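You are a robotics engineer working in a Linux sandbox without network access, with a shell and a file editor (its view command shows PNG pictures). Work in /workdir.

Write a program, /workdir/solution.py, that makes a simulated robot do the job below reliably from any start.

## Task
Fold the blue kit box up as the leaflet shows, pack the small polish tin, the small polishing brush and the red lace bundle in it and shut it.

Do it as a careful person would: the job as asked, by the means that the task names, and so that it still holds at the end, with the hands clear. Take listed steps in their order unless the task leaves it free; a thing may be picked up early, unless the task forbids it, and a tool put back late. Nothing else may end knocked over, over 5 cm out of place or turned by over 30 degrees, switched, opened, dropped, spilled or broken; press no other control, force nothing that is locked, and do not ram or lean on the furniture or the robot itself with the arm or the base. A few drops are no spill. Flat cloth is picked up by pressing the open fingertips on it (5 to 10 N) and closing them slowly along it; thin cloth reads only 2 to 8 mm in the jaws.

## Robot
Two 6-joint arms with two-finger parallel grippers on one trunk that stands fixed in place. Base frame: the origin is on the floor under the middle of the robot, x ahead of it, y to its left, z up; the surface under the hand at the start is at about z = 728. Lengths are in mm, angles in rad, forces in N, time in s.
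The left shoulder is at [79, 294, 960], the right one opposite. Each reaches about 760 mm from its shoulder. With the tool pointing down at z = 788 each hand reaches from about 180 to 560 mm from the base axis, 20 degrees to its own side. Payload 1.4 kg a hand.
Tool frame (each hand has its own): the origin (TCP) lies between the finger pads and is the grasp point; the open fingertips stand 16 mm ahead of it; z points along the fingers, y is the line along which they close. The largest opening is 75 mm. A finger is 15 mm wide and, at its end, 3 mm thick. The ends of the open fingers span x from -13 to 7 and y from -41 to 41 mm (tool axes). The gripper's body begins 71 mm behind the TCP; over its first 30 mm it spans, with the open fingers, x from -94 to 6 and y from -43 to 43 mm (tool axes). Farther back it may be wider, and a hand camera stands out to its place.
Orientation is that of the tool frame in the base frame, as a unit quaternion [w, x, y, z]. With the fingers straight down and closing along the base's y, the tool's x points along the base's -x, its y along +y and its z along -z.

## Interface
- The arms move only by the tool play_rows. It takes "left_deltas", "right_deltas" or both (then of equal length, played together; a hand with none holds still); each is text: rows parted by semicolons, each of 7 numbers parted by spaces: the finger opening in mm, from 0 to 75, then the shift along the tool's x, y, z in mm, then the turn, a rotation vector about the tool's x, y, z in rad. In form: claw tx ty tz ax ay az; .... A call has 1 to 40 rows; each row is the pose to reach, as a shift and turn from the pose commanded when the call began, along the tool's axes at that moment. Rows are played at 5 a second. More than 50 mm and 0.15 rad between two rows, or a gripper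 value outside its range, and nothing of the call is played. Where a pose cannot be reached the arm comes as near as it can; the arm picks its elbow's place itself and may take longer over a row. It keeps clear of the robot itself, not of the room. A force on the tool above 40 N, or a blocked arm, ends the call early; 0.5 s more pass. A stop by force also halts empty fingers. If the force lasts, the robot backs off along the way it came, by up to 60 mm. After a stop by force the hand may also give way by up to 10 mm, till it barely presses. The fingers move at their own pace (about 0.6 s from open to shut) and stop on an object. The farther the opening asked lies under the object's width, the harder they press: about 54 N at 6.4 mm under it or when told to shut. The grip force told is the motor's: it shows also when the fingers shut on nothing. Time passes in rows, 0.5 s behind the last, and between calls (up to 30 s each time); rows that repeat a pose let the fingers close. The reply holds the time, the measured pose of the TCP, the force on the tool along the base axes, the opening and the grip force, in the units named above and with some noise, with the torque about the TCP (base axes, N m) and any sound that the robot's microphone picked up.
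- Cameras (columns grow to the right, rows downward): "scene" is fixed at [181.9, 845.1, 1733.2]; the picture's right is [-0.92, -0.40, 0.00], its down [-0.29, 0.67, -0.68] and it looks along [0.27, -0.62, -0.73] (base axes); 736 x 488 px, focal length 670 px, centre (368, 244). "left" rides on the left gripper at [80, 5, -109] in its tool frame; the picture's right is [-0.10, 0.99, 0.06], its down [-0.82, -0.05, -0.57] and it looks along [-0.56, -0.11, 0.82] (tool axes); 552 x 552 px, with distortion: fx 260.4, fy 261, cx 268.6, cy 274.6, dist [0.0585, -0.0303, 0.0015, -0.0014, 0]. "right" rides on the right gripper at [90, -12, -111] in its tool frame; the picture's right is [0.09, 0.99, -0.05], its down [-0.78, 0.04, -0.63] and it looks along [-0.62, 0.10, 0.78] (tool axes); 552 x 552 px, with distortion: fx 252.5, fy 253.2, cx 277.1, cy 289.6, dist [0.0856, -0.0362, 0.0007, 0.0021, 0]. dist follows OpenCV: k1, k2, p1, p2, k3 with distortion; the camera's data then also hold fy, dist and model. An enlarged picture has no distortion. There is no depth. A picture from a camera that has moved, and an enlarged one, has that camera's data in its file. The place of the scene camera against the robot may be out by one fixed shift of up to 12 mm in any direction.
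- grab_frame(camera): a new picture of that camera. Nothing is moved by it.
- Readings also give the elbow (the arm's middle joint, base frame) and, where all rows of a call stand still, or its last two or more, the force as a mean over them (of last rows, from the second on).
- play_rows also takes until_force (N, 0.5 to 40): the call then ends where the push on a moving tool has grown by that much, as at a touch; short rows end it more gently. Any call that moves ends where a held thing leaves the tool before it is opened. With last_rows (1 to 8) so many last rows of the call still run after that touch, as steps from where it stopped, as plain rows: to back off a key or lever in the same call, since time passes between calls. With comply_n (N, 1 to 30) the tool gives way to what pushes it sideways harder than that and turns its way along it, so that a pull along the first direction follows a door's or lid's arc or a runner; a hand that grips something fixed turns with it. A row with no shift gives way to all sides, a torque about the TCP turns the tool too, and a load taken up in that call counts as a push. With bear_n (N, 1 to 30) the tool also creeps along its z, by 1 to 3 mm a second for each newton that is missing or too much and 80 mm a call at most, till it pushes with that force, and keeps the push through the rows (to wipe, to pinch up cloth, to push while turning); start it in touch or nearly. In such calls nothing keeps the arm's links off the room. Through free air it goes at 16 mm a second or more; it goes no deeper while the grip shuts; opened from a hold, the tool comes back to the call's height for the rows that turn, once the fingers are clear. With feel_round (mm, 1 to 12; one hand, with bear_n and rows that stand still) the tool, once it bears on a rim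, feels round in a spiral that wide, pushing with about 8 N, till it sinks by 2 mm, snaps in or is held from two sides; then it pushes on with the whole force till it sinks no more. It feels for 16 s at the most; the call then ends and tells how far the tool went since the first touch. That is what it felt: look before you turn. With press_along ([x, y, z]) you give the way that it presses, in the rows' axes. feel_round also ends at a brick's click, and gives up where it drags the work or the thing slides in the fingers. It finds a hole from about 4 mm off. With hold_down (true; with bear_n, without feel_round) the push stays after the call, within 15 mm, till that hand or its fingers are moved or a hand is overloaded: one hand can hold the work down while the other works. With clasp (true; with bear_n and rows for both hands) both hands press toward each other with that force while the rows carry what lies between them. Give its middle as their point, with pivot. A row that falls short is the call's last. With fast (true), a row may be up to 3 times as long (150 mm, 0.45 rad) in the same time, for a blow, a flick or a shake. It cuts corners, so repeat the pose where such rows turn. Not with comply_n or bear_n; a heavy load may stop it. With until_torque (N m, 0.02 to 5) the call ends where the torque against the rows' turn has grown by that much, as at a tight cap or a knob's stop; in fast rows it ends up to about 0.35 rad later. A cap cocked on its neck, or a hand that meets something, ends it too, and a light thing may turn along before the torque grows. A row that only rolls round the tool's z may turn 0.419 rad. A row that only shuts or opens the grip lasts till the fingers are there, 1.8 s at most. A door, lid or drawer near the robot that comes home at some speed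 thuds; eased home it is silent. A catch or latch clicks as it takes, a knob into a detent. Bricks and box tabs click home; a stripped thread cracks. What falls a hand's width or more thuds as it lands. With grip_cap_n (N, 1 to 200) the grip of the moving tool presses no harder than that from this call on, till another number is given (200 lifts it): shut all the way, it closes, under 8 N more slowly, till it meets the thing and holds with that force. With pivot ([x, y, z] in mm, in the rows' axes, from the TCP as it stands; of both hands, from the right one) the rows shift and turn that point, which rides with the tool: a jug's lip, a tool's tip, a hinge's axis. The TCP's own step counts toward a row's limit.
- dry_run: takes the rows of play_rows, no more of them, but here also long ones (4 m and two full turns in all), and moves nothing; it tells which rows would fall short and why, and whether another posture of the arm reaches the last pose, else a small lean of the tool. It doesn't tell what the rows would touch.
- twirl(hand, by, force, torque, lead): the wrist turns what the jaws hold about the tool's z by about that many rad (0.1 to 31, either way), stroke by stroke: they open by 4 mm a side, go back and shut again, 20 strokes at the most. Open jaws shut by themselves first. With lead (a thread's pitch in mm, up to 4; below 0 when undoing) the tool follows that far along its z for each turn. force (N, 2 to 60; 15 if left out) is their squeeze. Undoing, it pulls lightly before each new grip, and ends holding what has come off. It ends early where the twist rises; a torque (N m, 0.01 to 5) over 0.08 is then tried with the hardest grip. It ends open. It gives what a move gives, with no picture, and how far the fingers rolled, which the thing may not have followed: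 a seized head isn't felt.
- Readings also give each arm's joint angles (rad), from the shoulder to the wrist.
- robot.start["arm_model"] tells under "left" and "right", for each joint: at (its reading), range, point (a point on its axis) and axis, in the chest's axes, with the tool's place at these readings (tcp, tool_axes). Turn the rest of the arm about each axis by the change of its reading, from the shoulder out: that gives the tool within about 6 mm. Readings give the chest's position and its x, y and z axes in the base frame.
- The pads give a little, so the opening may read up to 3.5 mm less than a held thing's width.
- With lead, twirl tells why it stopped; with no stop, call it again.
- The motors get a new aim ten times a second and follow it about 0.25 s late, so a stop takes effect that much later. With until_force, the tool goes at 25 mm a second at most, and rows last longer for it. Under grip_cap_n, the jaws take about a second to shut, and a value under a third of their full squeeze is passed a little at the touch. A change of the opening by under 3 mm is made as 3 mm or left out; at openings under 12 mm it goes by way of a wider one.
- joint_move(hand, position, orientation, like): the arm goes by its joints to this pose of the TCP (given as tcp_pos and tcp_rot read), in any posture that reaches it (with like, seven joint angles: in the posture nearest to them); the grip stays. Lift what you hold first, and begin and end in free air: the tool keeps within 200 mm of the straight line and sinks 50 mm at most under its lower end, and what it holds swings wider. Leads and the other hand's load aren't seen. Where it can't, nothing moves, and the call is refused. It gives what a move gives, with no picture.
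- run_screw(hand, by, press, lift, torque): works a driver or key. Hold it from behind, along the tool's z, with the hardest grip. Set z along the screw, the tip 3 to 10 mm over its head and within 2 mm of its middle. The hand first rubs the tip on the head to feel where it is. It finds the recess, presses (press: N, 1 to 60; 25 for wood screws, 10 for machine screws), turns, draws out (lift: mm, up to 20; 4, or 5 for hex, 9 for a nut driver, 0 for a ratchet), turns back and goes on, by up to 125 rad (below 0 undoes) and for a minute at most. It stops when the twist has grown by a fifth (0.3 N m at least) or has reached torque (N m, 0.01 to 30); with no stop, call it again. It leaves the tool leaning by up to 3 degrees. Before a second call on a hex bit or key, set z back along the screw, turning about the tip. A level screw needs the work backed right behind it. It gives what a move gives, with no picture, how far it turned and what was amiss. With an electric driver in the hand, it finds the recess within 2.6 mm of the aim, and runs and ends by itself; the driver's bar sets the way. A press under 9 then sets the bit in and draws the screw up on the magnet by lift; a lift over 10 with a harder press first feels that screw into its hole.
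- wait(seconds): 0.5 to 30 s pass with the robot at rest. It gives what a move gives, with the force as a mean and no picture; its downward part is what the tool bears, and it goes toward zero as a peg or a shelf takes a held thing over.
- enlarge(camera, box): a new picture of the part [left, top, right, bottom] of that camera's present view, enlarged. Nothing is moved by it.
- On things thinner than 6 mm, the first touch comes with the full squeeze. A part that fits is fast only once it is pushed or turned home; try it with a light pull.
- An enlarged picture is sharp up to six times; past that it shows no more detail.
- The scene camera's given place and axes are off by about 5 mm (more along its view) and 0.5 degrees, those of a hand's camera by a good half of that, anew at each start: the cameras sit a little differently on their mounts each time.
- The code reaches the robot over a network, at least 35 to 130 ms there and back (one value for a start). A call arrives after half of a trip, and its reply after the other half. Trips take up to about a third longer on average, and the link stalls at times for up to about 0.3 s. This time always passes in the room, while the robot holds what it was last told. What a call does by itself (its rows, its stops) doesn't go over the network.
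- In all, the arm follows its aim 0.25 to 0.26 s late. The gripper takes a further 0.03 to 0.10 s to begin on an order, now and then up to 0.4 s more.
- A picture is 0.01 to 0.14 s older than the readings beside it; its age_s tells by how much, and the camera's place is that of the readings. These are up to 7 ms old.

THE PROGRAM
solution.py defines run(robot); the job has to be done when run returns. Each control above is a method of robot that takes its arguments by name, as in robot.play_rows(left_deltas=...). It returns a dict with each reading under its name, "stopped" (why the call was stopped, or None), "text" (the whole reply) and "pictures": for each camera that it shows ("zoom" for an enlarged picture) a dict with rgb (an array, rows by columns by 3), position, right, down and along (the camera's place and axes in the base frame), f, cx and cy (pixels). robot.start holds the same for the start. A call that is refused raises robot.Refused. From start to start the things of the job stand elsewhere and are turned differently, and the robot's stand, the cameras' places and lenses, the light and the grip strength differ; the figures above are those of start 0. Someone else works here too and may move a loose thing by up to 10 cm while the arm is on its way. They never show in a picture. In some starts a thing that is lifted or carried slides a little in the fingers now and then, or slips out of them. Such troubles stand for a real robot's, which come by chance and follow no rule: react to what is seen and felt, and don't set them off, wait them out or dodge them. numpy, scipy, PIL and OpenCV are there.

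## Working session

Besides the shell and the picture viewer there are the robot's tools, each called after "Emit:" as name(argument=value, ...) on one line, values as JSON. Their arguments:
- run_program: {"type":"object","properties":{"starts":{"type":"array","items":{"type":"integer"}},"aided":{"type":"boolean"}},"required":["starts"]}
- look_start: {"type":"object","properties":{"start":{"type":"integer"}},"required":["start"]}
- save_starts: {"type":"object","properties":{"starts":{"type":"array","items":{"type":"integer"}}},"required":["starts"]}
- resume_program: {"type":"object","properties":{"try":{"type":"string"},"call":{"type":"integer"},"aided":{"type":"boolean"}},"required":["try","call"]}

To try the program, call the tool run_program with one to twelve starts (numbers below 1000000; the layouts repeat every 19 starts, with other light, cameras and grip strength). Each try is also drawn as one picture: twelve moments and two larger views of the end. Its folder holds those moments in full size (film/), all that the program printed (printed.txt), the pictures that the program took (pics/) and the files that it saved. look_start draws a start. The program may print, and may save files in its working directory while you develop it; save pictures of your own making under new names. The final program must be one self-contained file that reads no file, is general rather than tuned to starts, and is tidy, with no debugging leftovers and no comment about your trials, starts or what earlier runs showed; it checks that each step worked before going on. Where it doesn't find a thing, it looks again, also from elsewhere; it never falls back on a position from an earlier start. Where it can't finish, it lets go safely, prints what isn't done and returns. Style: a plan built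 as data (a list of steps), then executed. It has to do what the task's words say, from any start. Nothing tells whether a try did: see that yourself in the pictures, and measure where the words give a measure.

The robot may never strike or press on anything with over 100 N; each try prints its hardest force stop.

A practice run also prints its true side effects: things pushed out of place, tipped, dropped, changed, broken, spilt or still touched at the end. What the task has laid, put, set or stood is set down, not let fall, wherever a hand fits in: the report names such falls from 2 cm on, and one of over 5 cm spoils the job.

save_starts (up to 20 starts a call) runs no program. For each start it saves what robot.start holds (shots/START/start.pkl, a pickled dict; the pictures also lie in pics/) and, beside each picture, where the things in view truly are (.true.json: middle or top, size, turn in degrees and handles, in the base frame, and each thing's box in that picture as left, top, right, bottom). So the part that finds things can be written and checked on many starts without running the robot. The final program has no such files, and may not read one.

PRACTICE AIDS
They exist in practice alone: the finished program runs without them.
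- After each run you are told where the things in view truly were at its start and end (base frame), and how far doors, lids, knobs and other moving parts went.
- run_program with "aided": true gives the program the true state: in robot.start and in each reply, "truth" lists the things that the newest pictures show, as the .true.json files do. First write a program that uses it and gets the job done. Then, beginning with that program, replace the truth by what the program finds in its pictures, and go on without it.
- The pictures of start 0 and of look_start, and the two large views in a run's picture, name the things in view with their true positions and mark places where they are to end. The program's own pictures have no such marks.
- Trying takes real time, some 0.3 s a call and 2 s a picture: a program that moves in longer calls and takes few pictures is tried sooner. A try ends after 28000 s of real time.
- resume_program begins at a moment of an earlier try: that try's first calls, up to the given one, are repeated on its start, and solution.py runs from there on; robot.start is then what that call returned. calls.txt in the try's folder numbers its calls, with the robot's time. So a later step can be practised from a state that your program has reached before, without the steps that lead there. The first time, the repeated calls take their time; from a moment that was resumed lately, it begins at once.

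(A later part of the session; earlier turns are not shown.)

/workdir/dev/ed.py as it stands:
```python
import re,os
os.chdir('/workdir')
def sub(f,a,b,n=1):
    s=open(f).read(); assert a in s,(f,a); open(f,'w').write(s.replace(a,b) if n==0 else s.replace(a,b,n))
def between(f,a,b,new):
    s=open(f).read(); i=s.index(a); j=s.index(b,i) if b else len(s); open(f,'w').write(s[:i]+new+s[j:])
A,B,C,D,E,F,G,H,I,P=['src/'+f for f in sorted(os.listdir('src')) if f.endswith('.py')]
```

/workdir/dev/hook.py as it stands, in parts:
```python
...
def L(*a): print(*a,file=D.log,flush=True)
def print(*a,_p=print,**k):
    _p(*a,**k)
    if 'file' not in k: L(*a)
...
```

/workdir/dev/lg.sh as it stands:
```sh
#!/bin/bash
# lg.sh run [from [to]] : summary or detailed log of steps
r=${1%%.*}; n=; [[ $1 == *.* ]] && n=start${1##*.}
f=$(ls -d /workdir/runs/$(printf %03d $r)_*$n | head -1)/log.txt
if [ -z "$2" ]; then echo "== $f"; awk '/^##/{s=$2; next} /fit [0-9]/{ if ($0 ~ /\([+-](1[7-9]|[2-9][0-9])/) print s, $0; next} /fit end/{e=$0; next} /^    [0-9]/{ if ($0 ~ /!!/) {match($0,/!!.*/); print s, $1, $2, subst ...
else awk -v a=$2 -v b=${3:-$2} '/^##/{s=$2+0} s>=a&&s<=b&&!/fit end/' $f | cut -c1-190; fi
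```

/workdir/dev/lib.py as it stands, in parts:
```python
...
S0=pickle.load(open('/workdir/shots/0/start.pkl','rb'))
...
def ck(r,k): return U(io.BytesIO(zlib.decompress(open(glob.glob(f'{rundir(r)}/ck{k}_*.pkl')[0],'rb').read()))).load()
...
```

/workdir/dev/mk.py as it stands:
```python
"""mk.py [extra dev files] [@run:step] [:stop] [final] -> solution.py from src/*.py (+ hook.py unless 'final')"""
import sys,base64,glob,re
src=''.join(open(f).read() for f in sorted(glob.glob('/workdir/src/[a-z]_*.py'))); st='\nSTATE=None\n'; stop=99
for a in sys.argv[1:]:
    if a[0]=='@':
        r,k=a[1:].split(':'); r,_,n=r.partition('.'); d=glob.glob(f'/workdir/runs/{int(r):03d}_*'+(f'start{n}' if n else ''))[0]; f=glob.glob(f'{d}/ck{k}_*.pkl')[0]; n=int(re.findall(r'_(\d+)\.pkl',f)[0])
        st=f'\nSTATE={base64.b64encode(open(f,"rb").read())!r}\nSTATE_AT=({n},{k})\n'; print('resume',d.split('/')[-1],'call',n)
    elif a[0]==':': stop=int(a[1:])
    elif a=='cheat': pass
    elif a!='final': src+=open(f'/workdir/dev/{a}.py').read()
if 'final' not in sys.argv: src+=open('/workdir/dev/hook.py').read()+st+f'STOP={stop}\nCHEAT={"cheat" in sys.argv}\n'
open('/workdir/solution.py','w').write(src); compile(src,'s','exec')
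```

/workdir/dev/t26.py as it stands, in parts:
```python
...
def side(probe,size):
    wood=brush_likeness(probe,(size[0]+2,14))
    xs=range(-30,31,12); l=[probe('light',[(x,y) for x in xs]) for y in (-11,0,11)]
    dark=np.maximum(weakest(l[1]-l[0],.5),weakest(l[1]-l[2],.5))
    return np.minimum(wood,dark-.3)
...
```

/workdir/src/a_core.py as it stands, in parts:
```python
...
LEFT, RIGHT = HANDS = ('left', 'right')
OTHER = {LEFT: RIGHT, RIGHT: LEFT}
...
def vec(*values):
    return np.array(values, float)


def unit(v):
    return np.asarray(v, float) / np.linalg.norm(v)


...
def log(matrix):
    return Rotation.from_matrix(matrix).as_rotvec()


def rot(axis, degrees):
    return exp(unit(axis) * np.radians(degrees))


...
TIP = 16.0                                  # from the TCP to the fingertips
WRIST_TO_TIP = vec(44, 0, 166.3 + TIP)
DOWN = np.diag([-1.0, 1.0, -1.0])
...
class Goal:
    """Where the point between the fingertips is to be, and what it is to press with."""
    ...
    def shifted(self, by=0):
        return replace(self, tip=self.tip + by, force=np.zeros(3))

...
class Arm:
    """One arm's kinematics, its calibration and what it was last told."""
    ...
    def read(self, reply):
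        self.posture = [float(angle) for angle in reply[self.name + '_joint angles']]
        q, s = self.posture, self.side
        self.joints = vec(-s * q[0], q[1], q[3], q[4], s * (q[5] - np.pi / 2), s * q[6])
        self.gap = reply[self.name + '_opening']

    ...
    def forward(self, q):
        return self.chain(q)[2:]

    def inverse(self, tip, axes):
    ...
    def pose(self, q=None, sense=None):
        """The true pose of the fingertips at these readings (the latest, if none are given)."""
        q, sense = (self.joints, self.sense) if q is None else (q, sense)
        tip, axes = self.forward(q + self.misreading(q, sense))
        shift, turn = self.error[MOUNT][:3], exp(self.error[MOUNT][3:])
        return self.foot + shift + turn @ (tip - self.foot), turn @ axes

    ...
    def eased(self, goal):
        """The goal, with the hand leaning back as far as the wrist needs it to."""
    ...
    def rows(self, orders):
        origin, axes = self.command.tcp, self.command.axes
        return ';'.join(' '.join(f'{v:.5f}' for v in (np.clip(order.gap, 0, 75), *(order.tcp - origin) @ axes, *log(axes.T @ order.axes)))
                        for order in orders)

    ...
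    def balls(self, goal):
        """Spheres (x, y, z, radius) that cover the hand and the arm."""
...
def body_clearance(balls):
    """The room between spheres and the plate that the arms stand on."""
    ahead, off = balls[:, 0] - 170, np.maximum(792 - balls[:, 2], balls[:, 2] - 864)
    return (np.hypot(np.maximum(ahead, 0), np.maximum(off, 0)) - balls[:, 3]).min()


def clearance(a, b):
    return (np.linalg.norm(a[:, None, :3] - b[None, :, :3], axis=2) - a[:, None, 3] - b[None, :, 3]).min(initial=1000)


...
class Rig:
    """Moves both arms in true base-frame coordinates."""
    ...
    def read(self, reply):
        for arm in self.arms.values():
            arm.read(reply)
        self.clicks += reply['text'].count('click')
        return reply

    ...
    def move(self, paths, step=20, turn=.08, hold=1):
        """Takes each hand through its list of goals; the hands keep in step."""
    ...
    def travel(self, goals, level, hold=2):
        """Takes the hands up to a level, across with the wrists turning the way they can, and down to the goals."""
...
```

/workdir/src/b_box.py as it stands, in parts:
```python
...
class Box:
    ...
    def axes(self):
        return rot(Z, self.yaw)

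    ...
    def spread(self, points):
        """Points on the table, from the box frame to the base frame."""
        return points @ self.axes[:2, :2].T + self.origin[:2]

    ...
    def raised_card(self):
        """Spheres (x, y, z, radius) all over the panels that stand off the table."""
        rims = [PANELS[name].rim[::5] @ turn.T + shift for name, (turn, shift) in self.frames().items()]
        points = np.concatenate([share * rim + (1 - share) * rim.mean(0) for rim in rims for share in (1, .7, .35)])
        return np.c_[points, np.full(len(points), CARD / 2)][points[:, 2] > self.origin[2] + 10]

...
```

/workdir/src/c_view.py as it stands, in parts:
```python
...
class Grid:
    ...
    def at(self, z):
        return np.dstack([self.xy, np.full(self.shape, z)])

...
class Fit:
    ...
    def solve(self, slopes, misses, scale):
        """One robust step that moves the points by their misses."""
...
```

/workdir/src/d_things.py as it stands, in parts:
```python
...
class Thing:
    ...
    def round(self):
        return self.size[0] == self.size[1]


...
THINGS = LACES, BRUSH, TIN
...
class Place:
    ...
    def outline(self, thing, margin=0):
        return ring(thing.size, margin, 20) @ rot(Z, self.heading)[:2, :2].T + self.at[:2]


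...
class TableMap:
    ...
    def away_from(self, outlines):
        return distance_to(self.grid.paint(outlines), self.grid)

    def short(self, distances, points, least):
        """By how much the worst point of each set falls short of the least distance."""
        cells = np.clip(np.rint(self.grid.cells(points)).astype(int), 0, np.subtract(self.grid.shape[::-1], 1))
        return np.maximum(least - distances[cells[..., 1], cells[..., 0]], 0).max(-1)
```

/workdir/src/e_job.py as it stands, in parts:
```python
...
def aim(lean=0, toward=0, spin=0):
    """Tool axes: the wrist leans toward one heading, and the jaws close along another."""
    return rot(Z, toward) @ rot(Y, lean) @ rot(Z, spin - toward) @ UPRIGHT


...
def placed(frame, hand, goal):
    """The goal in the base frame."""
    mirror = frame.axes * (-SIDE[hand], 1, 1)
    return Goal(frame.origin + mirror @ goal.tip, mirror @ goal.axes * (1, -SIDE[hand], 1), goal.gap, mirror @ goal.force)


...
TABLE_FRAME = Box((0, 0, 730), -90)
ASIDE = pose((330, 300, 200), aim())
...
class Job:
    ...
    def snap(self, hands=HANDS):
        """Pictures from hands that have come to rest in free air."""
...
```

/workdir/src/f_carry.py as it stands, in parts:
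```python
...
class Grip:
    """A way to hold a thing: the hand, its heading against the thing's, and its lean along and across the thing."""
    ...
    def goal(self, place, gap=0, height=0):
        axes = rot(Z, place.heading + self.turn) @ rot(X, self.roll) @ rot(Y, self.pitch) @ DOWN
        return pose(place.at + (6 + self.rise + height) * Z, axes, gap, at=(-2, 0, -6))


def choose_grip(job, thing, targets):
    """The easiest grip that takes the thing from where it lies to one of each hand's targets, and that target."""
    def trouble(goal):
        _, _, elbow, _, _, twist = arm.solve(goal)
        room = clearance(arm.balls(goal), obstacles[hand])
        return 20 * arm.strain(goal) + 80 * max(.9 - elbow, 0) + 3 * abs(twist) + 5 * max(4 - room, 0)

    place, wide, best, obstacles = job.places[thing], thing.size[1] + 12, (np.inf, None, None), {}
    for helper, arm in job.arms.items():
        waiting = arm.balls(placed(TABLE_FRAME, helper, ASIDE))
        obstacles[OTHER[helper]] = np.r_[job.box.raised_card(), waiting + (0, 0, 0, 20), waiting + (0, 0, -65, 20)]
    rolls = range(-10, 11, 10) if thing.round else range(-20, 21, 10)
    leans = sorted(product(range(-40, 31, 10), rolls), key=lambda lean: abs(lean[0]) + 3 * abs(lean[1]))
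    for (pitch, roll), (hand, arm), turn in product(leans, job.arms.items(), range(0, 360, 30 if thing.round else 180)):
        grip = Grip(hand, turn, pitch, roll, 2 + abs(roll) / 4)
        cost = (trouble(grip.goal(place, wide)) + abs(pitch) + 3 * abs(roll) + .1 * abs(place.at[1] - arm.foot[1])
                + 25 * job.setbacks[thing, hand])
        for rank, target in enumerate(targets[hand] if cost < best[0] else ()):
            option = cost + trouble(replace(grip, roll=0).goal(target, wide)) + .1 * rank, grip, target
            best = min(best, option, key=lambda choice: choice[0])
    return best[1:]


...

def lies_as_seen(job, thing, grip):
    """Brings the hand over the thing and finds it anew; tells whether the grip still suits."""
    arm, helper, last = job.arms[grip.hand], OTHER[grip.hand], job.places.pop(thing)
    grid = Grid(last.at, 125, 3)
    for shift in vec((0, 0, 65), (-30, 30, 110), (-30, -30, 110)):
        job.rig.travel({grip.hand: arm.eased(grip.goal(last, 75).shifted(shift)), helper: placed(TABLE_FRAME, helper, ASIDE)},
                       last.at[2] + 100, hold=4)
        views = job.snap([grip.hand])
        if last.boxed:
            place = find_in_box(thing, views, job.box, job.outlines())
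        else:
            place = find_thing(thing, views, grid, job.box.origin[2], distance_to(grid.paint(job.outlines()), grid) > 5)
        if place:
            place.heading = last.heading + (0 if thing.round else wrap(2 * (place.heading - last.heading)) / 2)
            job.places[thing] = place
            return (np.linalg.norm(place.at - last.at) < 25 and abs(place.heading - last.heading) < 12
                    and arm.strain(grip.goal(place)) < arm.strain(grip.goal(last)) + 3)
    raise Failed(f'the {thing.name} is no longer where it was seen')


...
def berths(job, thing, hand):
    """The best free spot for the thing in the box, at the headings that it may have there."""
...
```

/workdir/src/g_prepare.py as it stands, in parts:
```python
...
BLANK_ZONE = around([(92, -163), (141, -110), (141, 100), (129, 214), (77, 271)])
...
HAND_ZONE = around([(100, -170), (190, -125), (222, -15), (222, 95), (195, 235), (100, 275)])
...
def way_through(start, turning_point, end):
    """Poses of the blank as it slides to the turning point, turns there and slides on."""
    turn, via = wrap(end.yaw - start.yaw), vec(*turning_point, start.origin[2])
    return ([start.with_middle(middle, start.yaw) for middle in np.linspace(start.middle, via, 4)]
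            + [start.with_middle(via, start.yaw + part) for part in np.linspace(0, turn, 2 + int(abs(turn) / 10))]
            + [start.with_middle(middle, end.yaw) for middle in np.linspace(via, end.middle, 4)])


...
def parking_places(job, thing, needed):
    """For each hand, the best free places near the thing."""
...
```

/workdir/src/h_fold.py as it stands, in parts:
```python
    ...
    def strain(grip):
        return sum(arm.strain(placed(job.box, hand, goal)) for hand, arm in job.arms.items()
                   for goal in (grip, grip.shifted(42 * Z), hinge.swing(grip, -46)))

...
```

View /workdir/pics/s.png

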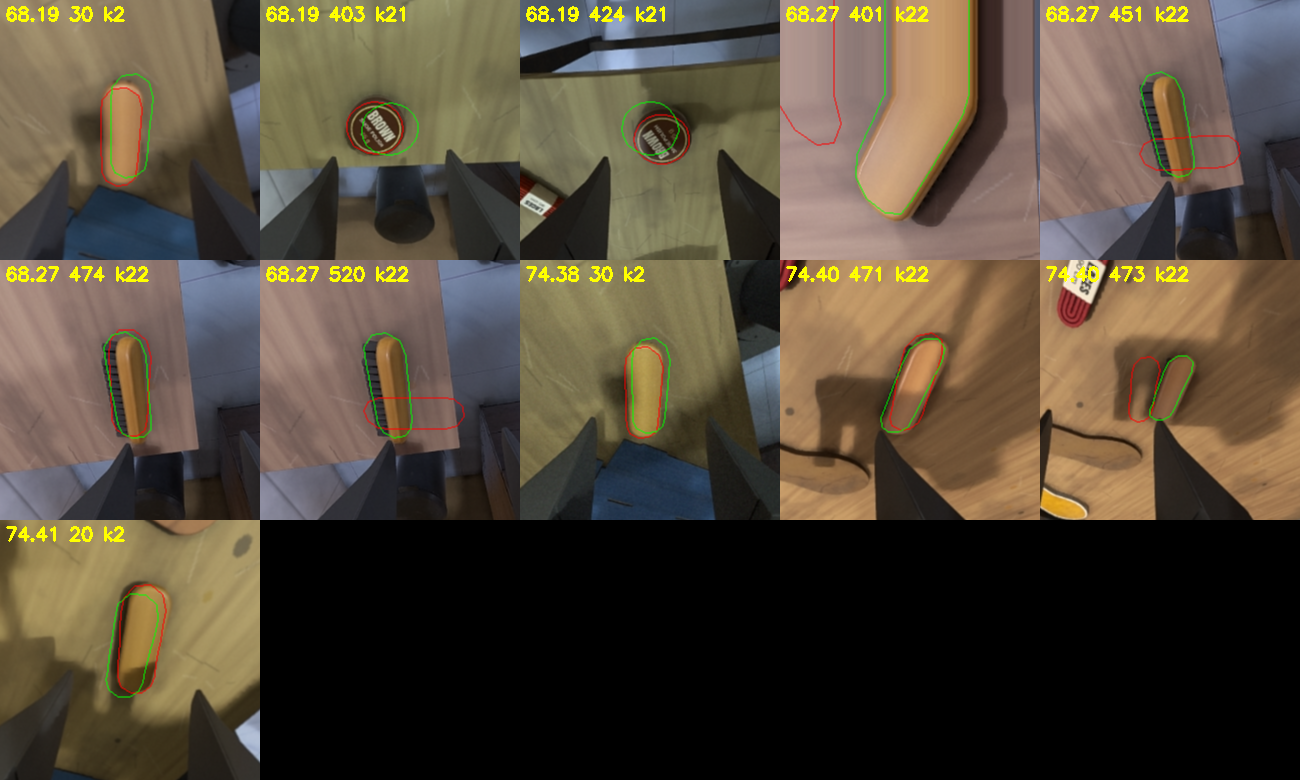

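```bash
cd /workdir/dev; cat t34.py; python3 - <<'E'
exec(open('ed.py').read())
between(F,"def choose_grip(","    rolls = range(",'''def trouble_meter(job, hand):
    """A function that tells how awkward a goal is for the arm, and whether it crowds the box or the waiting arm."""
    def trouble(goal):
        _, _, elbow, _, _, twist = arm.solve(goal)
        room = clearance(arm.balls(goal), obstacles)
        return 20 * arm.strain(goal) + 80 * max(.9 - elbow, 0) + 3 * abs(twist) + 5 * max(4 - room, 0)

    arm, waiting = job.arms[hand], job.arms[OTHER[hand]].balls(placed(TABLE_FRAME, OTHER[hand], ASIDE))
    obstacles = np.r_[job.box.raised_card(), waiting + (0, 0, 0, 20), waiting + (0, 0, -65, 20)]
    return trouble


def choose_grip(job, thing, targets):
    """The easiest grip that takes the thing from where it lies to one of each hand's targets, and that target."""
    place, wide, best = job.places[thing], thing.size[1] + 12, (np.inf, None, None)
    meters = {hand: trouble_meter(job, hand) for hand in HANDS}
''')
sub(F,"""        grip = Grip(hand, turn, pitch, roll, 2 + abs(roll) / 4)
""","""        grip, trouble = Grip(hand, turn, pitch, roll, 2 + abs(roll) / 4), meters[hand]
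""")
sub(F,'''def lies_as_seen(''','''def vantages(job, grip, place):
    """Three poses from which the camera sees the place from well above: over the grip, or with the camera at the side."""
    def cost(goal):
        return trouble(goal) + 1000 * max(.82 - unit(goal.tip + goal.axes @ CAMERA - place.at)[2], 0)

    arm, trouble = job.arms[grip.hand], trouble_meter(job, grip.hand)
    toward = np.degrees(np.arctan2(*(arm.foot - place.at)[1::-1]))
    goals = [arm.eased(grip.goal(place, 75).shifted(shift)) for shift in vec((0, 0, 65), (-30, 30, 110), (-30, -30, 110))]
    for back, spin in product((90, 130), (0, 180)):
        goals.append(min((pose(place.at, aim(lean, toward, toward + spin), 75, at=(10, 0, back)) for lean in range(0, 36, 5)), key=cost))
    return [goals[k] for k in np.argsort([cost(goal) + 20 * rank for rank, goal in enumerate(goals)])[:3]]


def lies_as_seen(''')
between(F,"    for shift in vec((0, 0, 65), (-30, 30, 110), (-30, -30, 110)):\n        job.rig.travel","        views = job.snap([grip.hand])",
'''    for goal in vantages(job, grip, last):
        job.rig.travel({grip.hand: goal, helper: placed(TABLE_FRAME, helper, ASIDE)}, last.at[2] + 100, hold=4)
''')
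sub(A,"WRIST_TO_TIP =","CAMERA = vec(85, 0, -126)                   # from the fingertips, in tool axes\nWRIST_TO_TIP =")
E
grep -n "def take_hold" -A12 ../src/f_carry.py
```

```text
exec(open('/workdir/dev/lib.py').read())
for r in sys.argv[1:]:
    job=ck(r,1); job.setbacks=Counter()
    way = way_through(job.box, job.turning_point, job.stations['sides'])
    needed = job.table.away_from([box.spread(BLANK_ZONE) for box in way] + [box.spread(HAND_ZONE) for box in job.stations.values()])
    for th in THINGS:
        if not job.table.short(needed, job.places[th].outline(th), 3): continue
        t0=time.time(); grip,target=choose_grip(job,th,parking_places(job,th,needed)); arm=job.arms[grip.hand]; g0=grip.goal(job.places[th],th.size[1]+12); g1=replace(grip,roll=0).goal(target,th.size[1]+12)
        print(r,th.name[-5:],job.places[th].at[:2],grip.hand[0],grip.pitch,grip.roll,'to',target.at[:2],'strain %.1f %.1f'%(arm.strain(g0),arm.strain(g1)),'%.1fs'%(time.time()-t0))
        job.places[th]=target
107:def take_hold(job, thing, grip, place):
108-    """Sets the open fingers down on both sides of the thing and shuts them."""
109-    hand, arm, wide = grip.hand, job.arms[grip.hand], min(thing.size[1] + (14 if place.boxed else 28), 75)
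110-    job.rig.move({hand: [arm.eased(grip.goal(place, wide, 50)), grip.goal(place, wide)]}, step=10)
111-    off = job.feel_table(hand) + 1
112-    if off > 11:
113-        raise Failed(f'the fingers do not get down beside the {thing.name}')
114-    job.rig.move({hand: [grip.goal(place, wide, off), grip.goal(place, 0, off - abs(grip.roll) / 4)]}, hold=5)
115-    if not -14 < arm.gap - thing.size[1] < 8:
116-        raise Failed(f'the {thing.name} is not between the fingers')
117-
118-
119-def move_thing(job, thing, targets, height, spare, gate=None):
```

```bash
cd /workdir/dev; python3 - <<'E'
exec(open('ed.py').read())
between(F,"        axes = rot(Z, place.heading + self.turn)","\n\ndef trouble_meter",'''        heading, ahead = rot(Z, place.heading + self.turn), -self.pitch / 6
        return pose(place.at + heading @ (ahead, 0, 6 + self.rise + height),
                    heading @ rot(X, self.roll) @ rot(Y, self.pitch) @ DOWN, gap, at=(-2, 0, -6))
''')
sub(F,"""    job.rig.move({hand: [arm.eased(grip.goal(place, wide, 50)), grip.goal(place, wide)]}, step=10)
""","""    job.rig.travel({hand: arm.eased(grip.goal(place, wide, 50))}, place.at[2], hold=0)
    job.rig.move({hand: [grip.goal(place, wide)]}, step=10)
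""")
E
cat > t38.py <<'E'
"""vantages for parking and packing"""
exec(open('/workdir/dev/lib.py').read())
def show(r,job,th,grip):
    pl=job.places[th]; t0=time.time(); V=vantages(job,grip,pl); tr=trouble_meter(job,grip.hand)
    kinds=['g' if np.linalg.norm(log(g.axes.T@grip.goal(pl).axes))<.5 else 'S' for g in V]
    if kinds!=['g']*3 or abs(V[0].tip[2]-pl.at[2]-67)>8: print(r,th.name[-5:],pl.at[:2],grip.hand[0],grip.pitch,grip.roll,' | '.join('%s el%.0f tr%.0f h%.0f'%(k,np.degrees(np.arcsin(unit(g.tip+g.axes@CAMERA-pl.at)[2])),tr(g),g.tip[2]-pl.at[2]) for k,g in zip(kinds,V)))
for r in sys.argv[1:]:
    job=ck(r,1); job.setbacks=Counter()
    way = way_through(job.box, job.turning_point, job.stations['sides'])
    needed = job.table.away_from([box.spread(BLANK_ZONE) for box in way] + [box.spread(HAND_ZONE) for box in job.stations.values()])
    for th in THINGS:
        if not job.table.short(needed, job.places[th].outline(th), 3): continue
        grip,target=choose_grip(job,th,parking_places(job,th,needed)); show(r+' park',job,th,grip); job.places[th]=target
    job=ck(r,21); job.setbacks=Counter()
    for th in THINGS[::-1]:
        grip,target=choose_grip(job,th,{h:berths(job,th,h) for h in HANDS}); show(r+' pack',job,th,grip); job.places[th]=target
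E
time python3 t38.py 76.224 76.219 76.214 76.220 74.69 74.65 74.75 74.38 74.40 74.41 74.61 74.70; ls ../runs | tail -40 | tr '\n' ' '
```

```text
76.224 park h tin [675. 184.] l -40 0 S el59 tr5 h82 | S el59 tr4 h82 | S el56 tr5 h113
76.224 pack h tin [687. 182.] l -40 0 S el59 tr5 h82 | S el59 tr4 h82 | S el56 tr5 h113
74.40 park undle [462. 149.] r -40 0 S el59 tr4 h82 | g el50 tr1 h112 | S el59 tr5 h82
74.40 park h tin [610. -13.] r -40 0 S el59 tr4 h82 | S el59 tr5 h82 | S el56 tr4 h113
74.70 park h tin [618. 225.] l -30 0 S el59 tr4 h82 | S el59 tr4 h82 | S el56 tr4 h113
068_start35 069_start44 069_start48 069_start49 069_start50 069_start51 069_start52 069_start53 069_start55 070_start51 071_start51 072_start51 073_start42 073_start50 073_start51 073_start52 073_start56 074_start38 074_start40 074_start41 074_start61 074_start65 074_start69 074_start70 074_start75 075_start210 075_start214 075_start215 075_start216 075_start218 075_start219 075_start220 075_start223 075_start224 075_start225 075_start226 076_start214 076_start219 076_start220 076_start224 
real	0m29.920s
user	0m29.986s
sys	0m0.055s
```

```bash
cd /workdir; dev/lg.sh 76.214 15 15 | head -40; dev/lg.sh 76.220 15 15 | grep -B4 -A1 ">> right"; for s in 219 214 220 224; do dev/lg.sh 76.$s | grep -v "find\|heard\|not seen" | head -20; done
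```

```text
## 15 roll the front wall over and lock it t=628 cpu 110
    263 travel  l(45,2,19 lag -2,3,1 g0.0) r(31,-168,17 lag -3,3,3 g0.0)
    264 hold_down  l(50,-3,-5 lag -7,8,8 F 0,0,-30 g0.0) lF33
    265 roll_fron  r(28,-159,26 lag 0,5,0 F 0,1,3 g0.0) lF32 fw=25
    266 roll_fron  r(28,-143,49 lag 0,0,-5 F 0,2,2 g0.0) lF33 fw=38 wt=5 iw=4
    267 roll_fron  r(28,-123,65 lag 0,-3,-3 F -1,2,-1 g0.0) lF31 fw=51 wt=7 iw=6
    268 roll_fron  r(27,-114,78 lag 1,-7,-4 F 0,3,1 g29.7) lF32 fw=65 wt=9 iw=8
    269 roll_fron  r(24,-88,83 lag 4,-8,-3 F 0,2,0 g30.0) lF32 fw=81 lfe=89
    270 roll_fron  r(26,-72,83 lag 2,-1,-2 F 0,3,0 g29.7) lF32 fw=91 rfe=90
    271 roll_fron  r(26,-66,81 lag 2,-2,1 F 0,6,-3 g32.1) l(51,-5,-6 lag -8,10,9 F 0,-3,-30 g0.0) lF32 wt=18 iw=12 rfe=93 lfe=93
    272 roll_fron  r(27,-61,74 lag 1,-3,2 F 0,5,-5 g40.8) l(50,-4,-5 lag -7,9,8 F 0,-3,-30 g0.0) lF32 wt=35 rfe=94 lfe=94
    273 roll_fron  r(27,-59,67 lag 1,-2,2 F 0,3,-6 g46.5) l(50,-4,-5 lag -7,9,8 F 0,-2,-30 g0.0) lF32 wt=50
    274 roll_fron  r(27,-56,56 lag 1,-2,6 F 0,2,-7 g51.6) l(50,-3,-6 lag -7,8,9 F 0,-1,-30 g0.0) lF31 wt=68 rfe=96
    275 roll_fron  r(26,-58,47 lag 2,1,6 F 0,0,-7 g54.6) l(50,-3,-6 lag -7,8,9 F 0,0,-30 g0.0) lF32 wt=83 rs=88
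    276 roll_fron  r(25,-61,39 lag 3,5,5 F 0,-2,-7 g54.6) l(50,-3,-6 lag -7,8,9 F 0,0,-30 g0.0) lF31 wt=98 rs=90 rfe=94 ls=90
    277 roll_fron  r(25,-64,33 lag 3,6,2 F 0,-4,-6 g51.9) l(50,-3,-6 lag -7,8,9 F 0,0,-30 g0.0) lF32 iw=22 lfe=93
    278 roll_fron  r(25,-68,26 lag 3,8,2 F 0,-5,-5 g48.3) l(50,-2,-5 lag -7,7,8 F 0,0,-30 g0.0) lF32 iw=41 rfe=92
    279 roll_fron  r(25,-72,22 lag 3,9,-1 F 0,-6,-4 g42.6) l(50,-2,-5 lag -7,7,8 F 0,0,-30 g0.0) lF31 iw=57 lfe=91
    280 roll_fron  r(24,-69,21 lag 4,3,-4 F 0,-7,-2 g35.1) l(50,-3,-5 lag -7,8,8 F 0,0,-30 g0.0) lF31 rfe=90
    281 roll_fron  r(24,-59,22 lag 4,-4,-10 g18.6) lF31 fw=89 wt=93 iw=66 box417,16,-87.1
    282 ease_off  l(41,6,20 lag 2,-1,-2 g0.0) wt=79 iw=89 rs=89 box426,19,-87.1
    283 lock_fron  r(22,-53,23 lag 6,-10,-11 g13.8) wt=77 iw=92
    284 lock_fron  r(22,-52,23 lag 6,-11,-11 g12.3) wt=73 iw=98 box428,19,-87.1
    285 lock_fron  r(22,-53,22 lag 6,-10,-10 g11.7) wt=72 iw=102
    286 lock_fron  r(22,-53,22 lag 6,-10,-10 g10.5) iw=105
    287 travel  l(62,-66,50 lag -2,6,-2 g0.0) iw=107
    288 lock_fron  l(65,-70,42 lag -5,10,6 F 0,0,-30 g0.0) lF33 wt=70
  >> right hand out of reach, approached as far as the arm can: row 1 (row 1: the arm can't take that pose from this posture; short by 0.0 mm and 0.052 rad)
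    291 lock_fron  r(28,-63,23 lag 0,0,0 g44.4) bw=16
roll the front wall over and lock it: a move was cut short (right hand out of reach, approached as far as the arm can: row 1 (row 1: the arm can't take that pose from this posture; short by 
    292 let_go  l(61,-64,51 lag 0,-2,-1 g0.0) r(28,-63,22 lag -1,0,1 g44.4)
    293 let_go  l(61,-64,51 lag 0,-2,-1 g0.0) r(28,-62,22 lag -1,-1,1 g58.5)
    294 let_go  l(79,-64,90 lag 0,-1,0 g0.0) r(39,-65,91 lag 1,0,-1 g58.5)
    295 let_go  l(174,-62,89 lag 0,1,1 g0.0) r(166,-68,94 lag 1,-2,-4 g58.5)
    298 travel  l(140,101,151 lag 0,-1,-1 g0.0) r(139,98,153 lag 1,2,-3 g0.0)
    301 travel  l(135,-18,115 lag 0,3,0 g0.0) r(135,-15,114 lag 0,0,1 g0.0)
  fit 303 [429.  19. 728.] -87.1 err [-5.3 -4.5  1.6] -0.8 fw=90 wt=70(+14) iw=108(-13) bw=16 rs=89 rfe=90 rbe=89 ls=89 lfe=90(-3) lbe=88
    304 travel  r(29,-63,11 lag -1,0,1 g56.1) l(61,-62,63 lag -1,2,2 g0.0)
    305 lock_fron  r(29,-63,11 lag -1,0,1 g8.7) wt=72 ls=88 box430,19,-87.7
    306 travel  l(61,-61,50 lag -1,1,-2 g0.0)
    301 lock_fron  r(21,-54,21 lag 7,-9,-9 g9.4) ls=88
    302 lock_fron  r(21,-54,21 lag 7,-9,-9 g9.4) iw=108
    303 travel  l(63,-65,51 lag -3,5,-3 g0.0)
    304 lock_fron  l(66,-73,42 lag -6,13,6 F 0,0,-30 g0.0) lF32
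  >> right hand out of reach, approached as far as the arm can: row 1 (row 1: the arm can't take that pose from this posture; short by 0.0 mm and 0.052 rad)
  >> heard: click, click
== /workdir/runs/076_start219/log.txt
0   stations [array([392.,  10.]), array([406.,  10.]), array([388.,  10.])] [436.7 -15.7]
6 fold the right side up: the right front ear stands at 87 degrees
7   fit 200 [393.   6. 722.] -87.1 err [ 0.  -1.9  8.1] -0.1 rs=87 rfe=-13(+97) rbe=-13 ls=86 lfe=-10 lbe=-10
8   fit 216 [393.   6. 722.] -87.1 err [ 0.1 -2.1  8.1] -0.1 rs=76(+9) rfe=-13(+96) rbe=89 ls=86 lfe=-10 lbe=-10
9   fit 232 [393.   6. 722.] -87.1 err [ 0.3 -1.8  8.1] -0.0 rs=76 rfe=-13(+96) rbe=89 ls=75(+4) lfe=-10 lbe=88
11   fit 259 [403.  11. 722.] -90.0 err [ 0.7 -1.8  7.9] -0.4 bw=18 f=0(-4) rs=87 rfe=-13(+99) rbe=89 ls=86 lfe=-10 lbe=88
25 The box is folded, packed and shut.
== /workdir/runs/076_start214/log.txt
0   stations [array([404.,  14.]), array([406.,  14.]), array([384.,  14.])] [463.4  95.6]
15   >> right hand out of reach, approached as far as the arm can: row 1 (row 1: the arm can't take that pose from this posture; short by 0.0 mm and 0.052 rad)
15 roll the front wall over and lock it: a move was cut short (right hand out of reach, approached as far as the arm can: row 1 (row 1: the arm can't take that pose from this posture; short by 0.0 mm 
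17   fit 343 [381.  20. 728.] -88.9 err [-4.6 -4.   1.6] -0.8 fw=89 wt=90(-35) iw=89(+7) bw=18 l=-1 rs=90 rfe=90 rbe=89 rw=54 ls=90 lfe=90 lbe=88 lw=54
18   fit 362 [384.  19. 728.] -88.9 err [-5.1 -4.2  1.6] -1.1 fw=89 wt=90(-36) iw=89(+7) bw=17 rs=90 rfe=90 rbe=89 rw=91(+4) ls=90 lfe=90 lbe=88 lw=54
19   fit 381 [385.  19. 728.] -88.9 err [-4.5 -3.7  1.6] -0.9 fw=89 wt=90(-37) iw=89(+8) bw=17 rs=90 rfe=90 rbe=89 rw=91(+3) ls=90 lfe=90 lbe=88 lw=96(-3)
20   fit 398 [386.  19. 728.] -88.9 err [-4.6 -3.7  1.6] -0.7 fw=89 wt=90(-38) iw=89(+8) bw=41 f=65 rs=90 rfe=90 rbe=90 rw=91 ls=90 lfe=90 lbe=88 lw=96(-4)
21   fit 404 [386.  19. 728.] -88.9 err [-4.5 -4.1  1.6] -0.6 fw=89 wt=90(-39) iw=89(+8) bw=41 f=65 rs=90 rfe=90 rbe=90 rw=91 ls=90 lfe=90 lbe=88 lw=96(-4)
21   fit 423 [386.  19. 728.] -88.9 err [-4.7 -4.   1.6] -0.6 fw=89 wt=90(-41) iw=89(+8) bw=41 f=65 rs=90 rfe=90(-3) rbe=90 rw=91 ls=90 lfe=90 lbe=88 lw=96(-4)
22   fit 429 [386.  19. 728.] -88.9 err [-4.7 -3.9  1.6] -0.7 fw=89 wt=90(-43) iw=89(+9) bw=41 f=65 rs=90 rfe=90 rbe=90 rw=91 ls=90 lfe=90 lbe=88 lw=96(-5)
22   fit 448 [386.  19. 728.] -88.9 err [-4.7 -3.8  1.6] -0.6 fw=89 wt=90(-45) iw=89(+9) bw=41 f=65 rs=90 rfe=90 rbe=90 rw=91 ls=90 lfe=90 lbe=88 lw=96(-4)
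23   fit 454 [386.  19. 728.] -88.9 err [-4.6 -3.7  1.6] -0.6 fw=89 wt=90(-46) iw=89(+9) bw=41 f=65 rs=90 rfe=90 rbe=90 rw=91 ls=90 lfe=90 lbe=88 lw=96(-4)
23   fit 473 [386.  19. 728.] -88.9 err [-4.7 -3.9  1.6] -0.7 fw=89 wt=90(-47) iw=89(+9) bw=41 f=65 rs=90 rfe=90 rbe=90 rw=91 ls=90 lfe=90 lbe=88 lw=96(-4)
24   fit 523 [387.  16. 728.] -88.0 err [-4.8 -3.9  1.6] -1.0 fw=89 wt=89(-46) iw=90(+8) bw=87 l=94 f=85 rs=90 rfe=90 rbe=89 rw=91 ls=90 lfe=90 lbe=89 lw=95(-3)
25 The box is folded, packed and shut.
== /workdir/runs/076_start220/log.txt
0   stations [array([372.,  -6.]), array([406.,  -6.]), array([372.,  -6.])] [417.2  18.4]
15   >> right hand out of reach, approached as far as the arm can: row 1 (row 1: the arm can't take that pose from this posture; short by 0.0 mm and 0.052 rad)
15 roll the front wall over and lock it: a move was cut short (right hand out of reach, approached as far as the arm can: row 1 (row 1: the arm can't take that pose from this posture; short by 0.0 mm 
25 The box is folded, packed and shut.
== /workdir/runs/076_start224/log.txt
0   stations [array([404.,  10.]), array([406.,  10.]), array([388.,  10.])] [480.2  -0.3]
3 set the polish tin out of the way: the polish tin is not between the fingers
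21 pack the polish tin: the polish tin is not between the fingers
21 Not done: pack the polish tin; pack the polishing brush; pack the lace bundle; shut the lid; take the hands clear
```

```bash
cd /workdir; cat > dev/xq.py <<'E'

_play=Rig.play
def _p(s,rows):
    try: _play(s,rows)
    finally:
        for h in rows:
            a=s.arms[h]; L('      q',h[0],np.array2string(a.joints,precision=3),'cmd',np.array2string(a.inverse(rows[h][-1].tip,rows[h][-1].axes),precision=3))
Rig.play=_p
_read=Rig.read
def _r(s,reply):
    for l in reply['text'].split('\n'):
        if not l.startswith(('left_','right_','clock','chest','truth')): L('      T',l[:300])
    return _read(s,reply)
Rig.read=_r
E
python3 dev/mk.py xq @76.214:15 :16
```

```text
resume 076_start214 call 262
```

Emit:
resume_program(try="076_start214", call=262, aided=true)

```text
start 214: the program ran to its end; ended at 697 s after 34 calls; force stops 0; side effects: none; picture: runs/077_start214/film.png
truly, at the start (base frame, mm): blue kit box middle [482.0, 106.0, 730.0], turned -16.0 degrees; small polish tin middle [364.0, 406.0, 738.0], turned -130.0 degrees; blue kit box inside top [483.0, 108.0, 731.0], turned -16.0 degrees; small polishing brush middle [459.0, 476.0, 739.0], turned 10.0 degrees; red lace bundle middle [356.0, -141.0, 737.0], turned -4.0 degrees; blue kit box left lid wing middle [425.0, 305.0, 730.0], turned to 0.0 degrees (shut 90.0, open 0.0); blue kit box left back ear middle [391.0, 224.0, 730.0], turned to 0.0 degrees (shut 90.0, open 0.0); blue kit box left front ear middle [343.0, 50.0, 730.0], turned to -0.0 degrees (shut 90.0, open 0.0); blue kit box left side middle [367.0, 138.0, 730.0], turned to 0.0 degrees (shut 90.0, open 0.0); blue kit box inner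 wall middle [444.0, -29.0, 730.0], turned to 0.0 degrees (shut 90.0, open 0.0); blue kit box wall top middle [451.0, -4.0, 730.0], turned to -0.0 degrees (shut 90.0, open 0.0); blue kit box lid middle [529.0, 273.0, 730.0], turned to -0.0 degrees (shut 90.0, open 0.0); blue kit box front wall middle [458.0, 20.0, 730.0], turned to -0.0 degrees (shut 90.0, open 0.0); blue kit box lid flap middle [550.0, 350.0, 730.0], turned to 0.0 degrees (shut 90.0, open 0.0); blue kit box back wall middle [506.0, 192.0, 730.0], turned to -0.0 degrees (shut 90.0, open 0.0); shaped foam pad middle [473.0, -217.0, 733.0], turned 21.0 degrees
truly, at the end (base frame, mm): blue kit box middle [428.0, 19.0, 730.0], turned -87.0 degrees; small polish tin middle [364.0, 406.0, 738.0], turned -130.0 degrees; blue kit box inside top [430.0, 19.0, 731.0], turned -87.0 degrees; small polishing brush middle [459.0, 476.0, 739.0], turned 10.0 degrees; blue kit box right side middle [434.0, -78.0, 752.0], turned to 89.2 degrees (shut 90.0, open 0.0); blue kit box left side middle [423.0, 116.0, 752.0], turned to 89.2 degrees (shut 90.0, open 0.0); blue kit box right front ear middle [369.0, -53.0, 753.0], turned to 89.6 degrees (shut 90.0, open 0.0); blue kit box left front ear middle [361.0, 84.0, 753.0], turned to 89.6 degrees (shut 90.0, open 0.0); blue kit box right back ear middle [496.0, -49.0, 752.0], turned to 89.4 degrees (shut 90.0, open 0.0); blue kit box left back ear middle [488.0, 94.0, 752.0], turned to 87.5 degrees (shut 90.0, open 0.0); blue kit box wall top middle [365.0, 15.0, 775.0], turned to 88.7 degrees (shut 90.0, open 0.0); shaped foam pad middle [473.0, -217.0, 733.0], turned 21.0 degrees; blue kit box front wall middle [362.0, 15.0, 752.0], turned to 89.3 degrees (shut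 90.0, open 0.0); blue kit box back wall middle [517.0, 24.0, 736.0], turned to 15.9 degrees (shut 90.0, open 0.0); blue kit box right lid wing middle [606.0, -80.0, 759.0], turned to 0.0 degrees (shut 90.0, open 0.0); blue kit box left lid wing middle [594.0, 137.0, 759.0], turned to 0.1 degrees (shut 90.0, open 0.0)
truly, parts that move: blue kit box left lid wing turns from 90 (shut) to 0 (open) degrees: 0 at the start, 0 to 0.1 on the way, 0.1 at the end; blue kit box left back ear turns from 90 (shut) to 0 (open) degrees: 0 at the start, -28 to 155.3 on the way, 87.5 at the end; blue kit box left front ear turns from 90 (shut) to 0 (open) degrees: -0 at the start, -28 to 152.2 on the way, 89.6 at the end; blue kit box left side turns from 90 (shut) to 0 (open) degrees: 0 at the start, 0 to 146.7 on the way, 89.2 at the end; blue kit box inner wall turns from 90 (shut) to 0 (open) degrees: 0 at the start, 0 to 108.5 on the way, 90.4 at the end; blue kit box wall top turns from 90 (shut) to 0 (open) degrees: -0 at the start, -0 to 97.9 on the way, 88.7 at the end; blue kit box lid turns from 90 (shut) to 0 (open) degrees: -0 at the start, -0.8 to -0 on the way, -0.8 at the end; blue kit box front wall turns from 90 (shut) to 0 (open) degrees: -0 at the start, -0 to 90.8 on the way, 89.3 at the end
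```

```bash
cd /workdir; grep -v "T \(Played\|Readings\|$\)" runs/077*/log.txt | awk '/    277 /{p=1} p' | cut -c1-220 | head -70
```

```text
    277 roll_fron  r(25,-65,32 lag 3,7,3 F 0,-4,-6 g51.9) l(50,-2,-5 lag -7,7,8 F 0,0,-30 g0.0) lF31 iw=25
      T left joints allow a turn about the tool's z of: [2.269, -1.92]
      T right joints allow a turn about the tool's z of: [2.967, -1.222]
      q r [0.759 0.644 1.834 0.4   0.295 0.848] cmd [0.772 0.693 1.875 0.497 0.327 0.817]
      q l [-0.394  0.888  1.625  0.459 -0.416  0.236] cmd [-0.398  1.048  1.704  0.452 -0.192  0.175]
    278 roll_fron  r(25,-70,26 lag 3,10,2 F 0,-5,-5 g48.3) l(50,-2,-5 lag -7,7,8 F 0,0,-30 g0.0) lF32 iw=46 rfe=90 lfe=90
      T left joints allow a turn about the tool's z of: [2.269, -1.92]
      T right joints allow a turn about the tool's z of: [2.967, -1.222]
      q r [0.764 0.648 1.855 0.372 0.295 0.845] cmd [0.781 0.696 1.893 0.484 0.336 0.807]
      q l [-0.394  0.888  1.625  0.459 -0.416  0.236] cmd [-0.398  1.048  1.704  0.452 -0.192  0.175]
    279 roll_fron  r(25,-73,20 lag 3,10,1 F 0,-6,-4 g42.6) l(50,-2,-5 lag -7,7,8 F 0,0,-30 g0.0) lF31 iw=60
      T left joints allow a turn about the tool's z of: [2.269, -1.92]
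      T right joints allow a turn about the tool's z of: [2.967, -1.222]
      q r [0.764 0.648 1.861 0.353 0.286 0.841] cmd [0.79  0.69  1.908 0.469 0.338 0.798]
      q l [-0.394  0.888  1.625  0.461 -0.416  0.236] cmd [-0.398  1.048  1.704  0.452 -0.192  0.175]
    280 roll_fron  r(24,-71,19 lag 4,4,-2 F 0,-7,-2 g35.1) l(50,-2,-5 lag -7,7,8 F 0,0,-30 g0.0) lF31
      T right joints allow a turn about the tool's z of: [2.967, -1.222]
      q r [0.752 0.653 1.85  0.34  0.26  0.85 ] cmd [0.745 0.689 1.839 0.323 0.266 0.856]
    281 roll_fron  r(26,-60,20 lag 2,-3,-8 g18.3) lF32 wt=89 iw=72
      T left joints allow a turn about the tool's z of: [2.269, -1.396]
      q l [-0.391  0.843  1.602  0.496 -0.44   0.239] cmd [-0.397  0.814  1.595  0.499 -0.447  0.233]
    282 ease_off  l(43,6,18 lag 0,-1,0 g0.0) wt=72 iw=100 rs=88 box427,19,-87.7
      T right joints allow a turn about the tool's z of: [2.967, -1.222]
      q r [0.752 0.653 1.838 0.332 0.252 0.857] cmd [0.745 0.689 1.839 0.323 0.266 0.856]
    283 lock_fron  r(22,-53,23 lag 6,-10,-11 g11.7)
      T right joints allow a turn about the tool's z of: [2.967, -1.222]
      q r [0.75  0.658 1.838 0.33  0.257 0.855] cmd [0.745 0.689 1.854 0.323 0.266 0.855]
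    284 lock_fron  r(23,-54,21 lag 5,-9,-9 g9.6) wt=70 iw=108 box428,19,-86.6
      T right joints allow a turn about the tool's z of: [2.967, -1.222]
      q r [0.75  0.66  1.838 0.328 0.257 0.853] cmd [0.745 0.689 1.854 0.323 0.266 0.855]
    285 lock_fron  r(22,-54,20 lag 6,-9,-8 g9.3)
      T left joints allow a turn about the tool's z of: [2.618, -1.571]
      q l [-0.337  0.585  2.005  0.349 -0.536  0.48 ] cmd [-0.334  0.616  2.006  0.319 -0.536  0.485]
    286 travel  l(61,-67,51 lag -1,7,-3 g0.0)
      T left joints allow a turn about the tool's z of: [2.618, -1.571]
      q l [-0.333  0.606  2.012  0.349 -0.529  0.475] cmd [-0.334  0.743  2.078  0.35  -0.217  0.415]
    287 lock_fron  l(66,-72,41 lag -6,12,7 F 0,0,-30 g0.0) lF32 wt=72
  >> heard: click, click
      T right joints allow a turn about the tool's z of: [2.967, -1.222]
      T heard: click, click
      q r [0.75  0.658 1.838 0.332 0.26  0.852] cmd [0.745 0.689 1.854 0.323 0.266 0.855]
    288 lock_fron  r(28,-64,21 lag 5,-8,-9 g43.8) lF31 fw=91 wt=89 iw=90
      T left joints allow a turn about the tool's z of: [2.618, -1.571]
      q l [-0.332  0.55   1.983  0.372 -0.548  0.48 ] cmd [-0.333  0.53   1.966  0.392 -0.536  0.483]
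    289 ease_off  l(57,-59,67 lag 3,-1,-4 g0.0)
      T right joints allow a turn about the tool's z of: [2.967, -1.222]
      q r [0.744 0.534 1.785 0.525 0.262 0.855] cmd [0.743 0.51  1.78  0.533 0.268 0.857]
    290 lock_fron  r(33,-67,74 lag 1,-5,-4 g43.8)
      T left joints allow a turn about the tool's z of: [0.524, -3.665]
      T right joints allow a turn about the tool's z of: [0.524, -0.524]
      q l [-0.236  0.784  1.063  1.204 -0.344 -1.424] cmd [-0.229  0.804  1.05   1.214 -0.335 -1.436]
      q r [0.347 0.89  0.855 1.236 0.335 1.438] cmd [0.344 0.915 0.833 1.25  0.349 1.45 ]
    291 travel  l(138,100,151 lag 2,0,-1 g0.0) r(141,100,152 lag -1,0,-2 g0.0)
      T left joints allow a turn about the tool's z of: [2.443, -1.745]
      T right joints allow a turn about the tool's z of: [1.745, -2.269]
      q l [-0.363  0.639  1.466  1.052 -0.009  0.253] cmd [-0.368  0.611  1.48   1.046 -0.     0.267]
      q r [ 0.469  0.71   1.326  1.052 -0.    -0.234] cmd [ 0.477  0.683  1.335  1.044 -0.01  -0.241]
    294 travel  l(135,-14,114 lag 0,-1,1 g0.0) r(136,-15,115 lag -1,0,0 g0.0)
  fit 296 [428.  19. 728.] -86.6 err [-4.5 -4.4  1.6] -1.0 fw=89 wt=89(-5) iw=90(+4) bw=16 rs=89 rfe=90 rbe=89 ls=89 lfe=90(-3) lbe=88
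  fit end [428.  19. 728.] -86.6 err [-4.5 -4.4  1.6] -1.0 fw=89 wt=89(-5) iw=90(+4) bw=16 rs=89 rfe=90 rbe=89 ls=89 lfe=90(-3) lbe=88
## 16 move the tray to where the lid can be worked t=696 cpu 6
## end t=696 calls 296
```

```bash
cd /workdir/dev; python3 - <<'E'
exec(open('/workdir/dev/lib.py').read())
A={h:Arm(h,S0) for h in HANDS}
r=A[RIGHT].balls(Goal(*A[RIGHT].forward(vec(0.745,0.689,1.854,0.323,0.266,0.855)),44))
for q in [(-0.333,0.606,2.012,0.349,-0.529,0.475),(-0.334,0.743,2.078,0.35,-0.217,0.415)]:
    l=A[LEFT].balls(Goal(*A[LEFT].forward(vec(*q)),0))
    D=np.linalg.norm(r[:,None,:3]-l[None,:,:3],axis=2)-r[:,None,3]-l[None,:,3]
    for k in np.argsort(D.ravel())[:3]:
        i,j=np.unravel_index(k,D.shape); print(i,j,D[i,j].round(),r[i],l[j])
    print(body_clearance(r),body_clearance(l))
E
grep -h "out of reach" ../runs/0[67]*/log.txt | cut -c1-250 | sort | uniq -c | sort -rn | head
```

```text
14 15 30.0 [377.8  42.7 839.7  14. ] [370.1 107.5 862.1  25. ]
16 15 31.0 [380.3  28.  850.   25. ] [370.1 107.5 862.1  25. ]
14 13 38.0 [377.8  42.7 839.7  14. ] [376.7 114.5 822.3  22. ]
125.42775771359783 73.34875886872915
8 15 77.0 [322.   39.4 837.5  14. ] [337.4 142.5 786.6  25. ]
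14 15 81.0 [377.8  42.7 839.7  14. ] [337.4 142.5 786.6  25. ]
14 16 81.0 [377.8  42.7 839.7  14. ] [391.9 146.5 780.3  25. ]
125.42775771359783 40.81069700328635
      2 roll the front wall over and lock it: a move was cut short (right hand out of reach, approached as far as the arm can: row 1 (row 1: the arm can't take that pose from this posture; short by 0.0 mm and 0.052 rad))
      2 fold the right front ear in: a move was cut short (right hand out of reach, approached as far as the arm can: row 22 (row 22: the arm would meet the robot's body; short by 11.0 mm and 0.0 rad))
      2 bring the flat box in front of the robot: a move was cut short (right hand out of reach, approached as far as the arm can: row 16 (row 16: the arm would meet the other arm; short by 4.0 mm and 0.017 rad))
      2   >> right hand out of reach, approached as far as the arm can: row 22 (row 22: the arm would meet the robot's body; short by 11.0 mm and 0.0 rad)
      2   >> right hand out of reach, approached as far as the arm can: row 16 (row 16: the arm would meet the other arm; short by 4.0 mm and 0.017 rad)
      2   >> right hand out of reach, approached as far as the arm can: row 1 (row 1: the arm would meet the robot's body; short by 9.0 mm and 0.017 rad)
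      2   >> right hand out of reach, approached as far as the arm can: row 1 (row 1: the arm would meet the robot's body; short by 8.0 mm and 0.017 rad)
      2   >> right hand out of reach, approached as far as the arm can: row 1 (row 1: the arm would meet the robot's body; short by 6.0 mm and 0.017 rad)
      2   >> right hand out of reach, approached as far as the arm can: row 1 (row 1: the arm can't take that pose from this posture; short by 0.0 mm and 0.052 rad)
      1 set the lace bundle out of the way: a move was cut short (left hand out of reach, approached as far as the arm can: row 3 (row 3: the arm would meet the other arm; short by 6.0 mm and 0.0 rad))
```

```bash
cd /workdir/dev; cat t13.py; cat t32.py; ./lg.sh 76.219 6 6 | grep fit
```

```text
"""t13.py run call... : pictures of the look that ended at that call, with the fit drawn"""
exec(open('/workdir/dev/lib.py').read())
r=sys.argv[1]; S=run_shots(r); looks=pickle.load(open(rundir(r)+'/looks.pkl','rb')); ims=[]
for n in map(int,sys.argv[2:]):
    calls=[c for c in S if c<=n][-4:]; arms,views=run_views(r,calls); b=measure_box(views[0].box,views,looks[max(k for k in looks if k<n)]); ims.append(np.hstack([draw(b,v)[40:470] for v in views[:2]])); ims.append(np.hstack([draw(b,v)[40:470] for v in views[2:]]))
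    print(support(b,views),{k:int(v) for k,v in b.angles.items()})
Image.fromarray(np.vstack(ims)).save('/workdir/pics/s.png')
"""t32.py runs... : re-measure all logged looks; report big angle errors"""
import os; os.environ['OMP_NUM_THREADS']=os.environ['OPENBLAS_NUM_THREADS']='1'
exec(open('/workdir/dev/lib.py').read())
cv2.setNumThreads(1)
from multiprocessing import Pool
SHORT=lambda n:''.join(w[0] for w in n.split())
TNAME=lambda c:'blue kit box '+c.replace('wing','lid wing').replace('flap','lid flap')
def one(a):
    r,n,exp=a; S=run_shots(r); calls=[c for c in S if c>n][:4]
    if len(calls)<4: return None
    arms,views=run_views(r,calls); last=views[0].box; b=measure_box(last,views,exp)
    if b is None: return r,n,S[calls[0]][5],None
    T=views[-1].T
    return r,calls[-1],S[calls[0]][5],{c:(T[TNAME(c)]['now'],b.angles[c],c in exp) for c in CREASES if TNAME(c) in T and any(TNAME(c) in v.seen for v in views)}
if __name__=='__main__':
    J=[]
    for R in sys.argv[1:]:
        for d in sorted(os.path.dirname(f) for f in glob.glob(f'/workdir/runs/{int(R):03d}_*/looks.pkl')):
            r=R+'.'+d.split('start')[-1]; J+=[(r,n,e) for n,e in pickle.load(open(d+'/looks.pkl','rb')).items() if e]
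    t=time.time(); out=[o for o in Pool(os.cpu_count()).map(one,J,1) if o]; E={}
    for r,n,k,d in out:
        if d is None: print(r,n,k,'None'); continue
        bad=['%s %.0f->%.0f'%(SHORT(c),t,b) for c,(t,b,_) in d.items() if abs(t-b)>13]
        if bad: print(r,n,k,*bad)
        for c,(tt,b,w) in d.items():
            if w: E.setdefault(c,[]).append(b-tt)
    print(len(out),'%.0fs'%(time.time()-t),' '.join('%s %.1f±%.1f'%(SHORT(c),np.mean(e),np.std(e)) for c,e in E.items()))
  fit 122 [392.   7. 722.] -86.6 err [ 0.6 -1.9  8.3] -0.6 rs=87 rfe=-13(+100) rbe=-13
  fit 158 [392.   7. 722.] -86.6 err [ 1.  -2.2  8.2] -0.5 rs=87 rfe=-13 rbe=-13
```

```bash
cd /workdir/dev; python3 t13.py 76.219 122
```

```text
[1029.  916.   82.   20.] {'front wall': 0, 'wall top': 0, 'inner wall': 0, 'back wall': 0, 'lid': 0, 'flap': 0, 'right side': 87, 'right front ear': 87, 'right back ear': -13, 'right wing': 0, 'left side': 0, 'left front ear': 0, 'left back ear': 0, 'left wing': 0}
```

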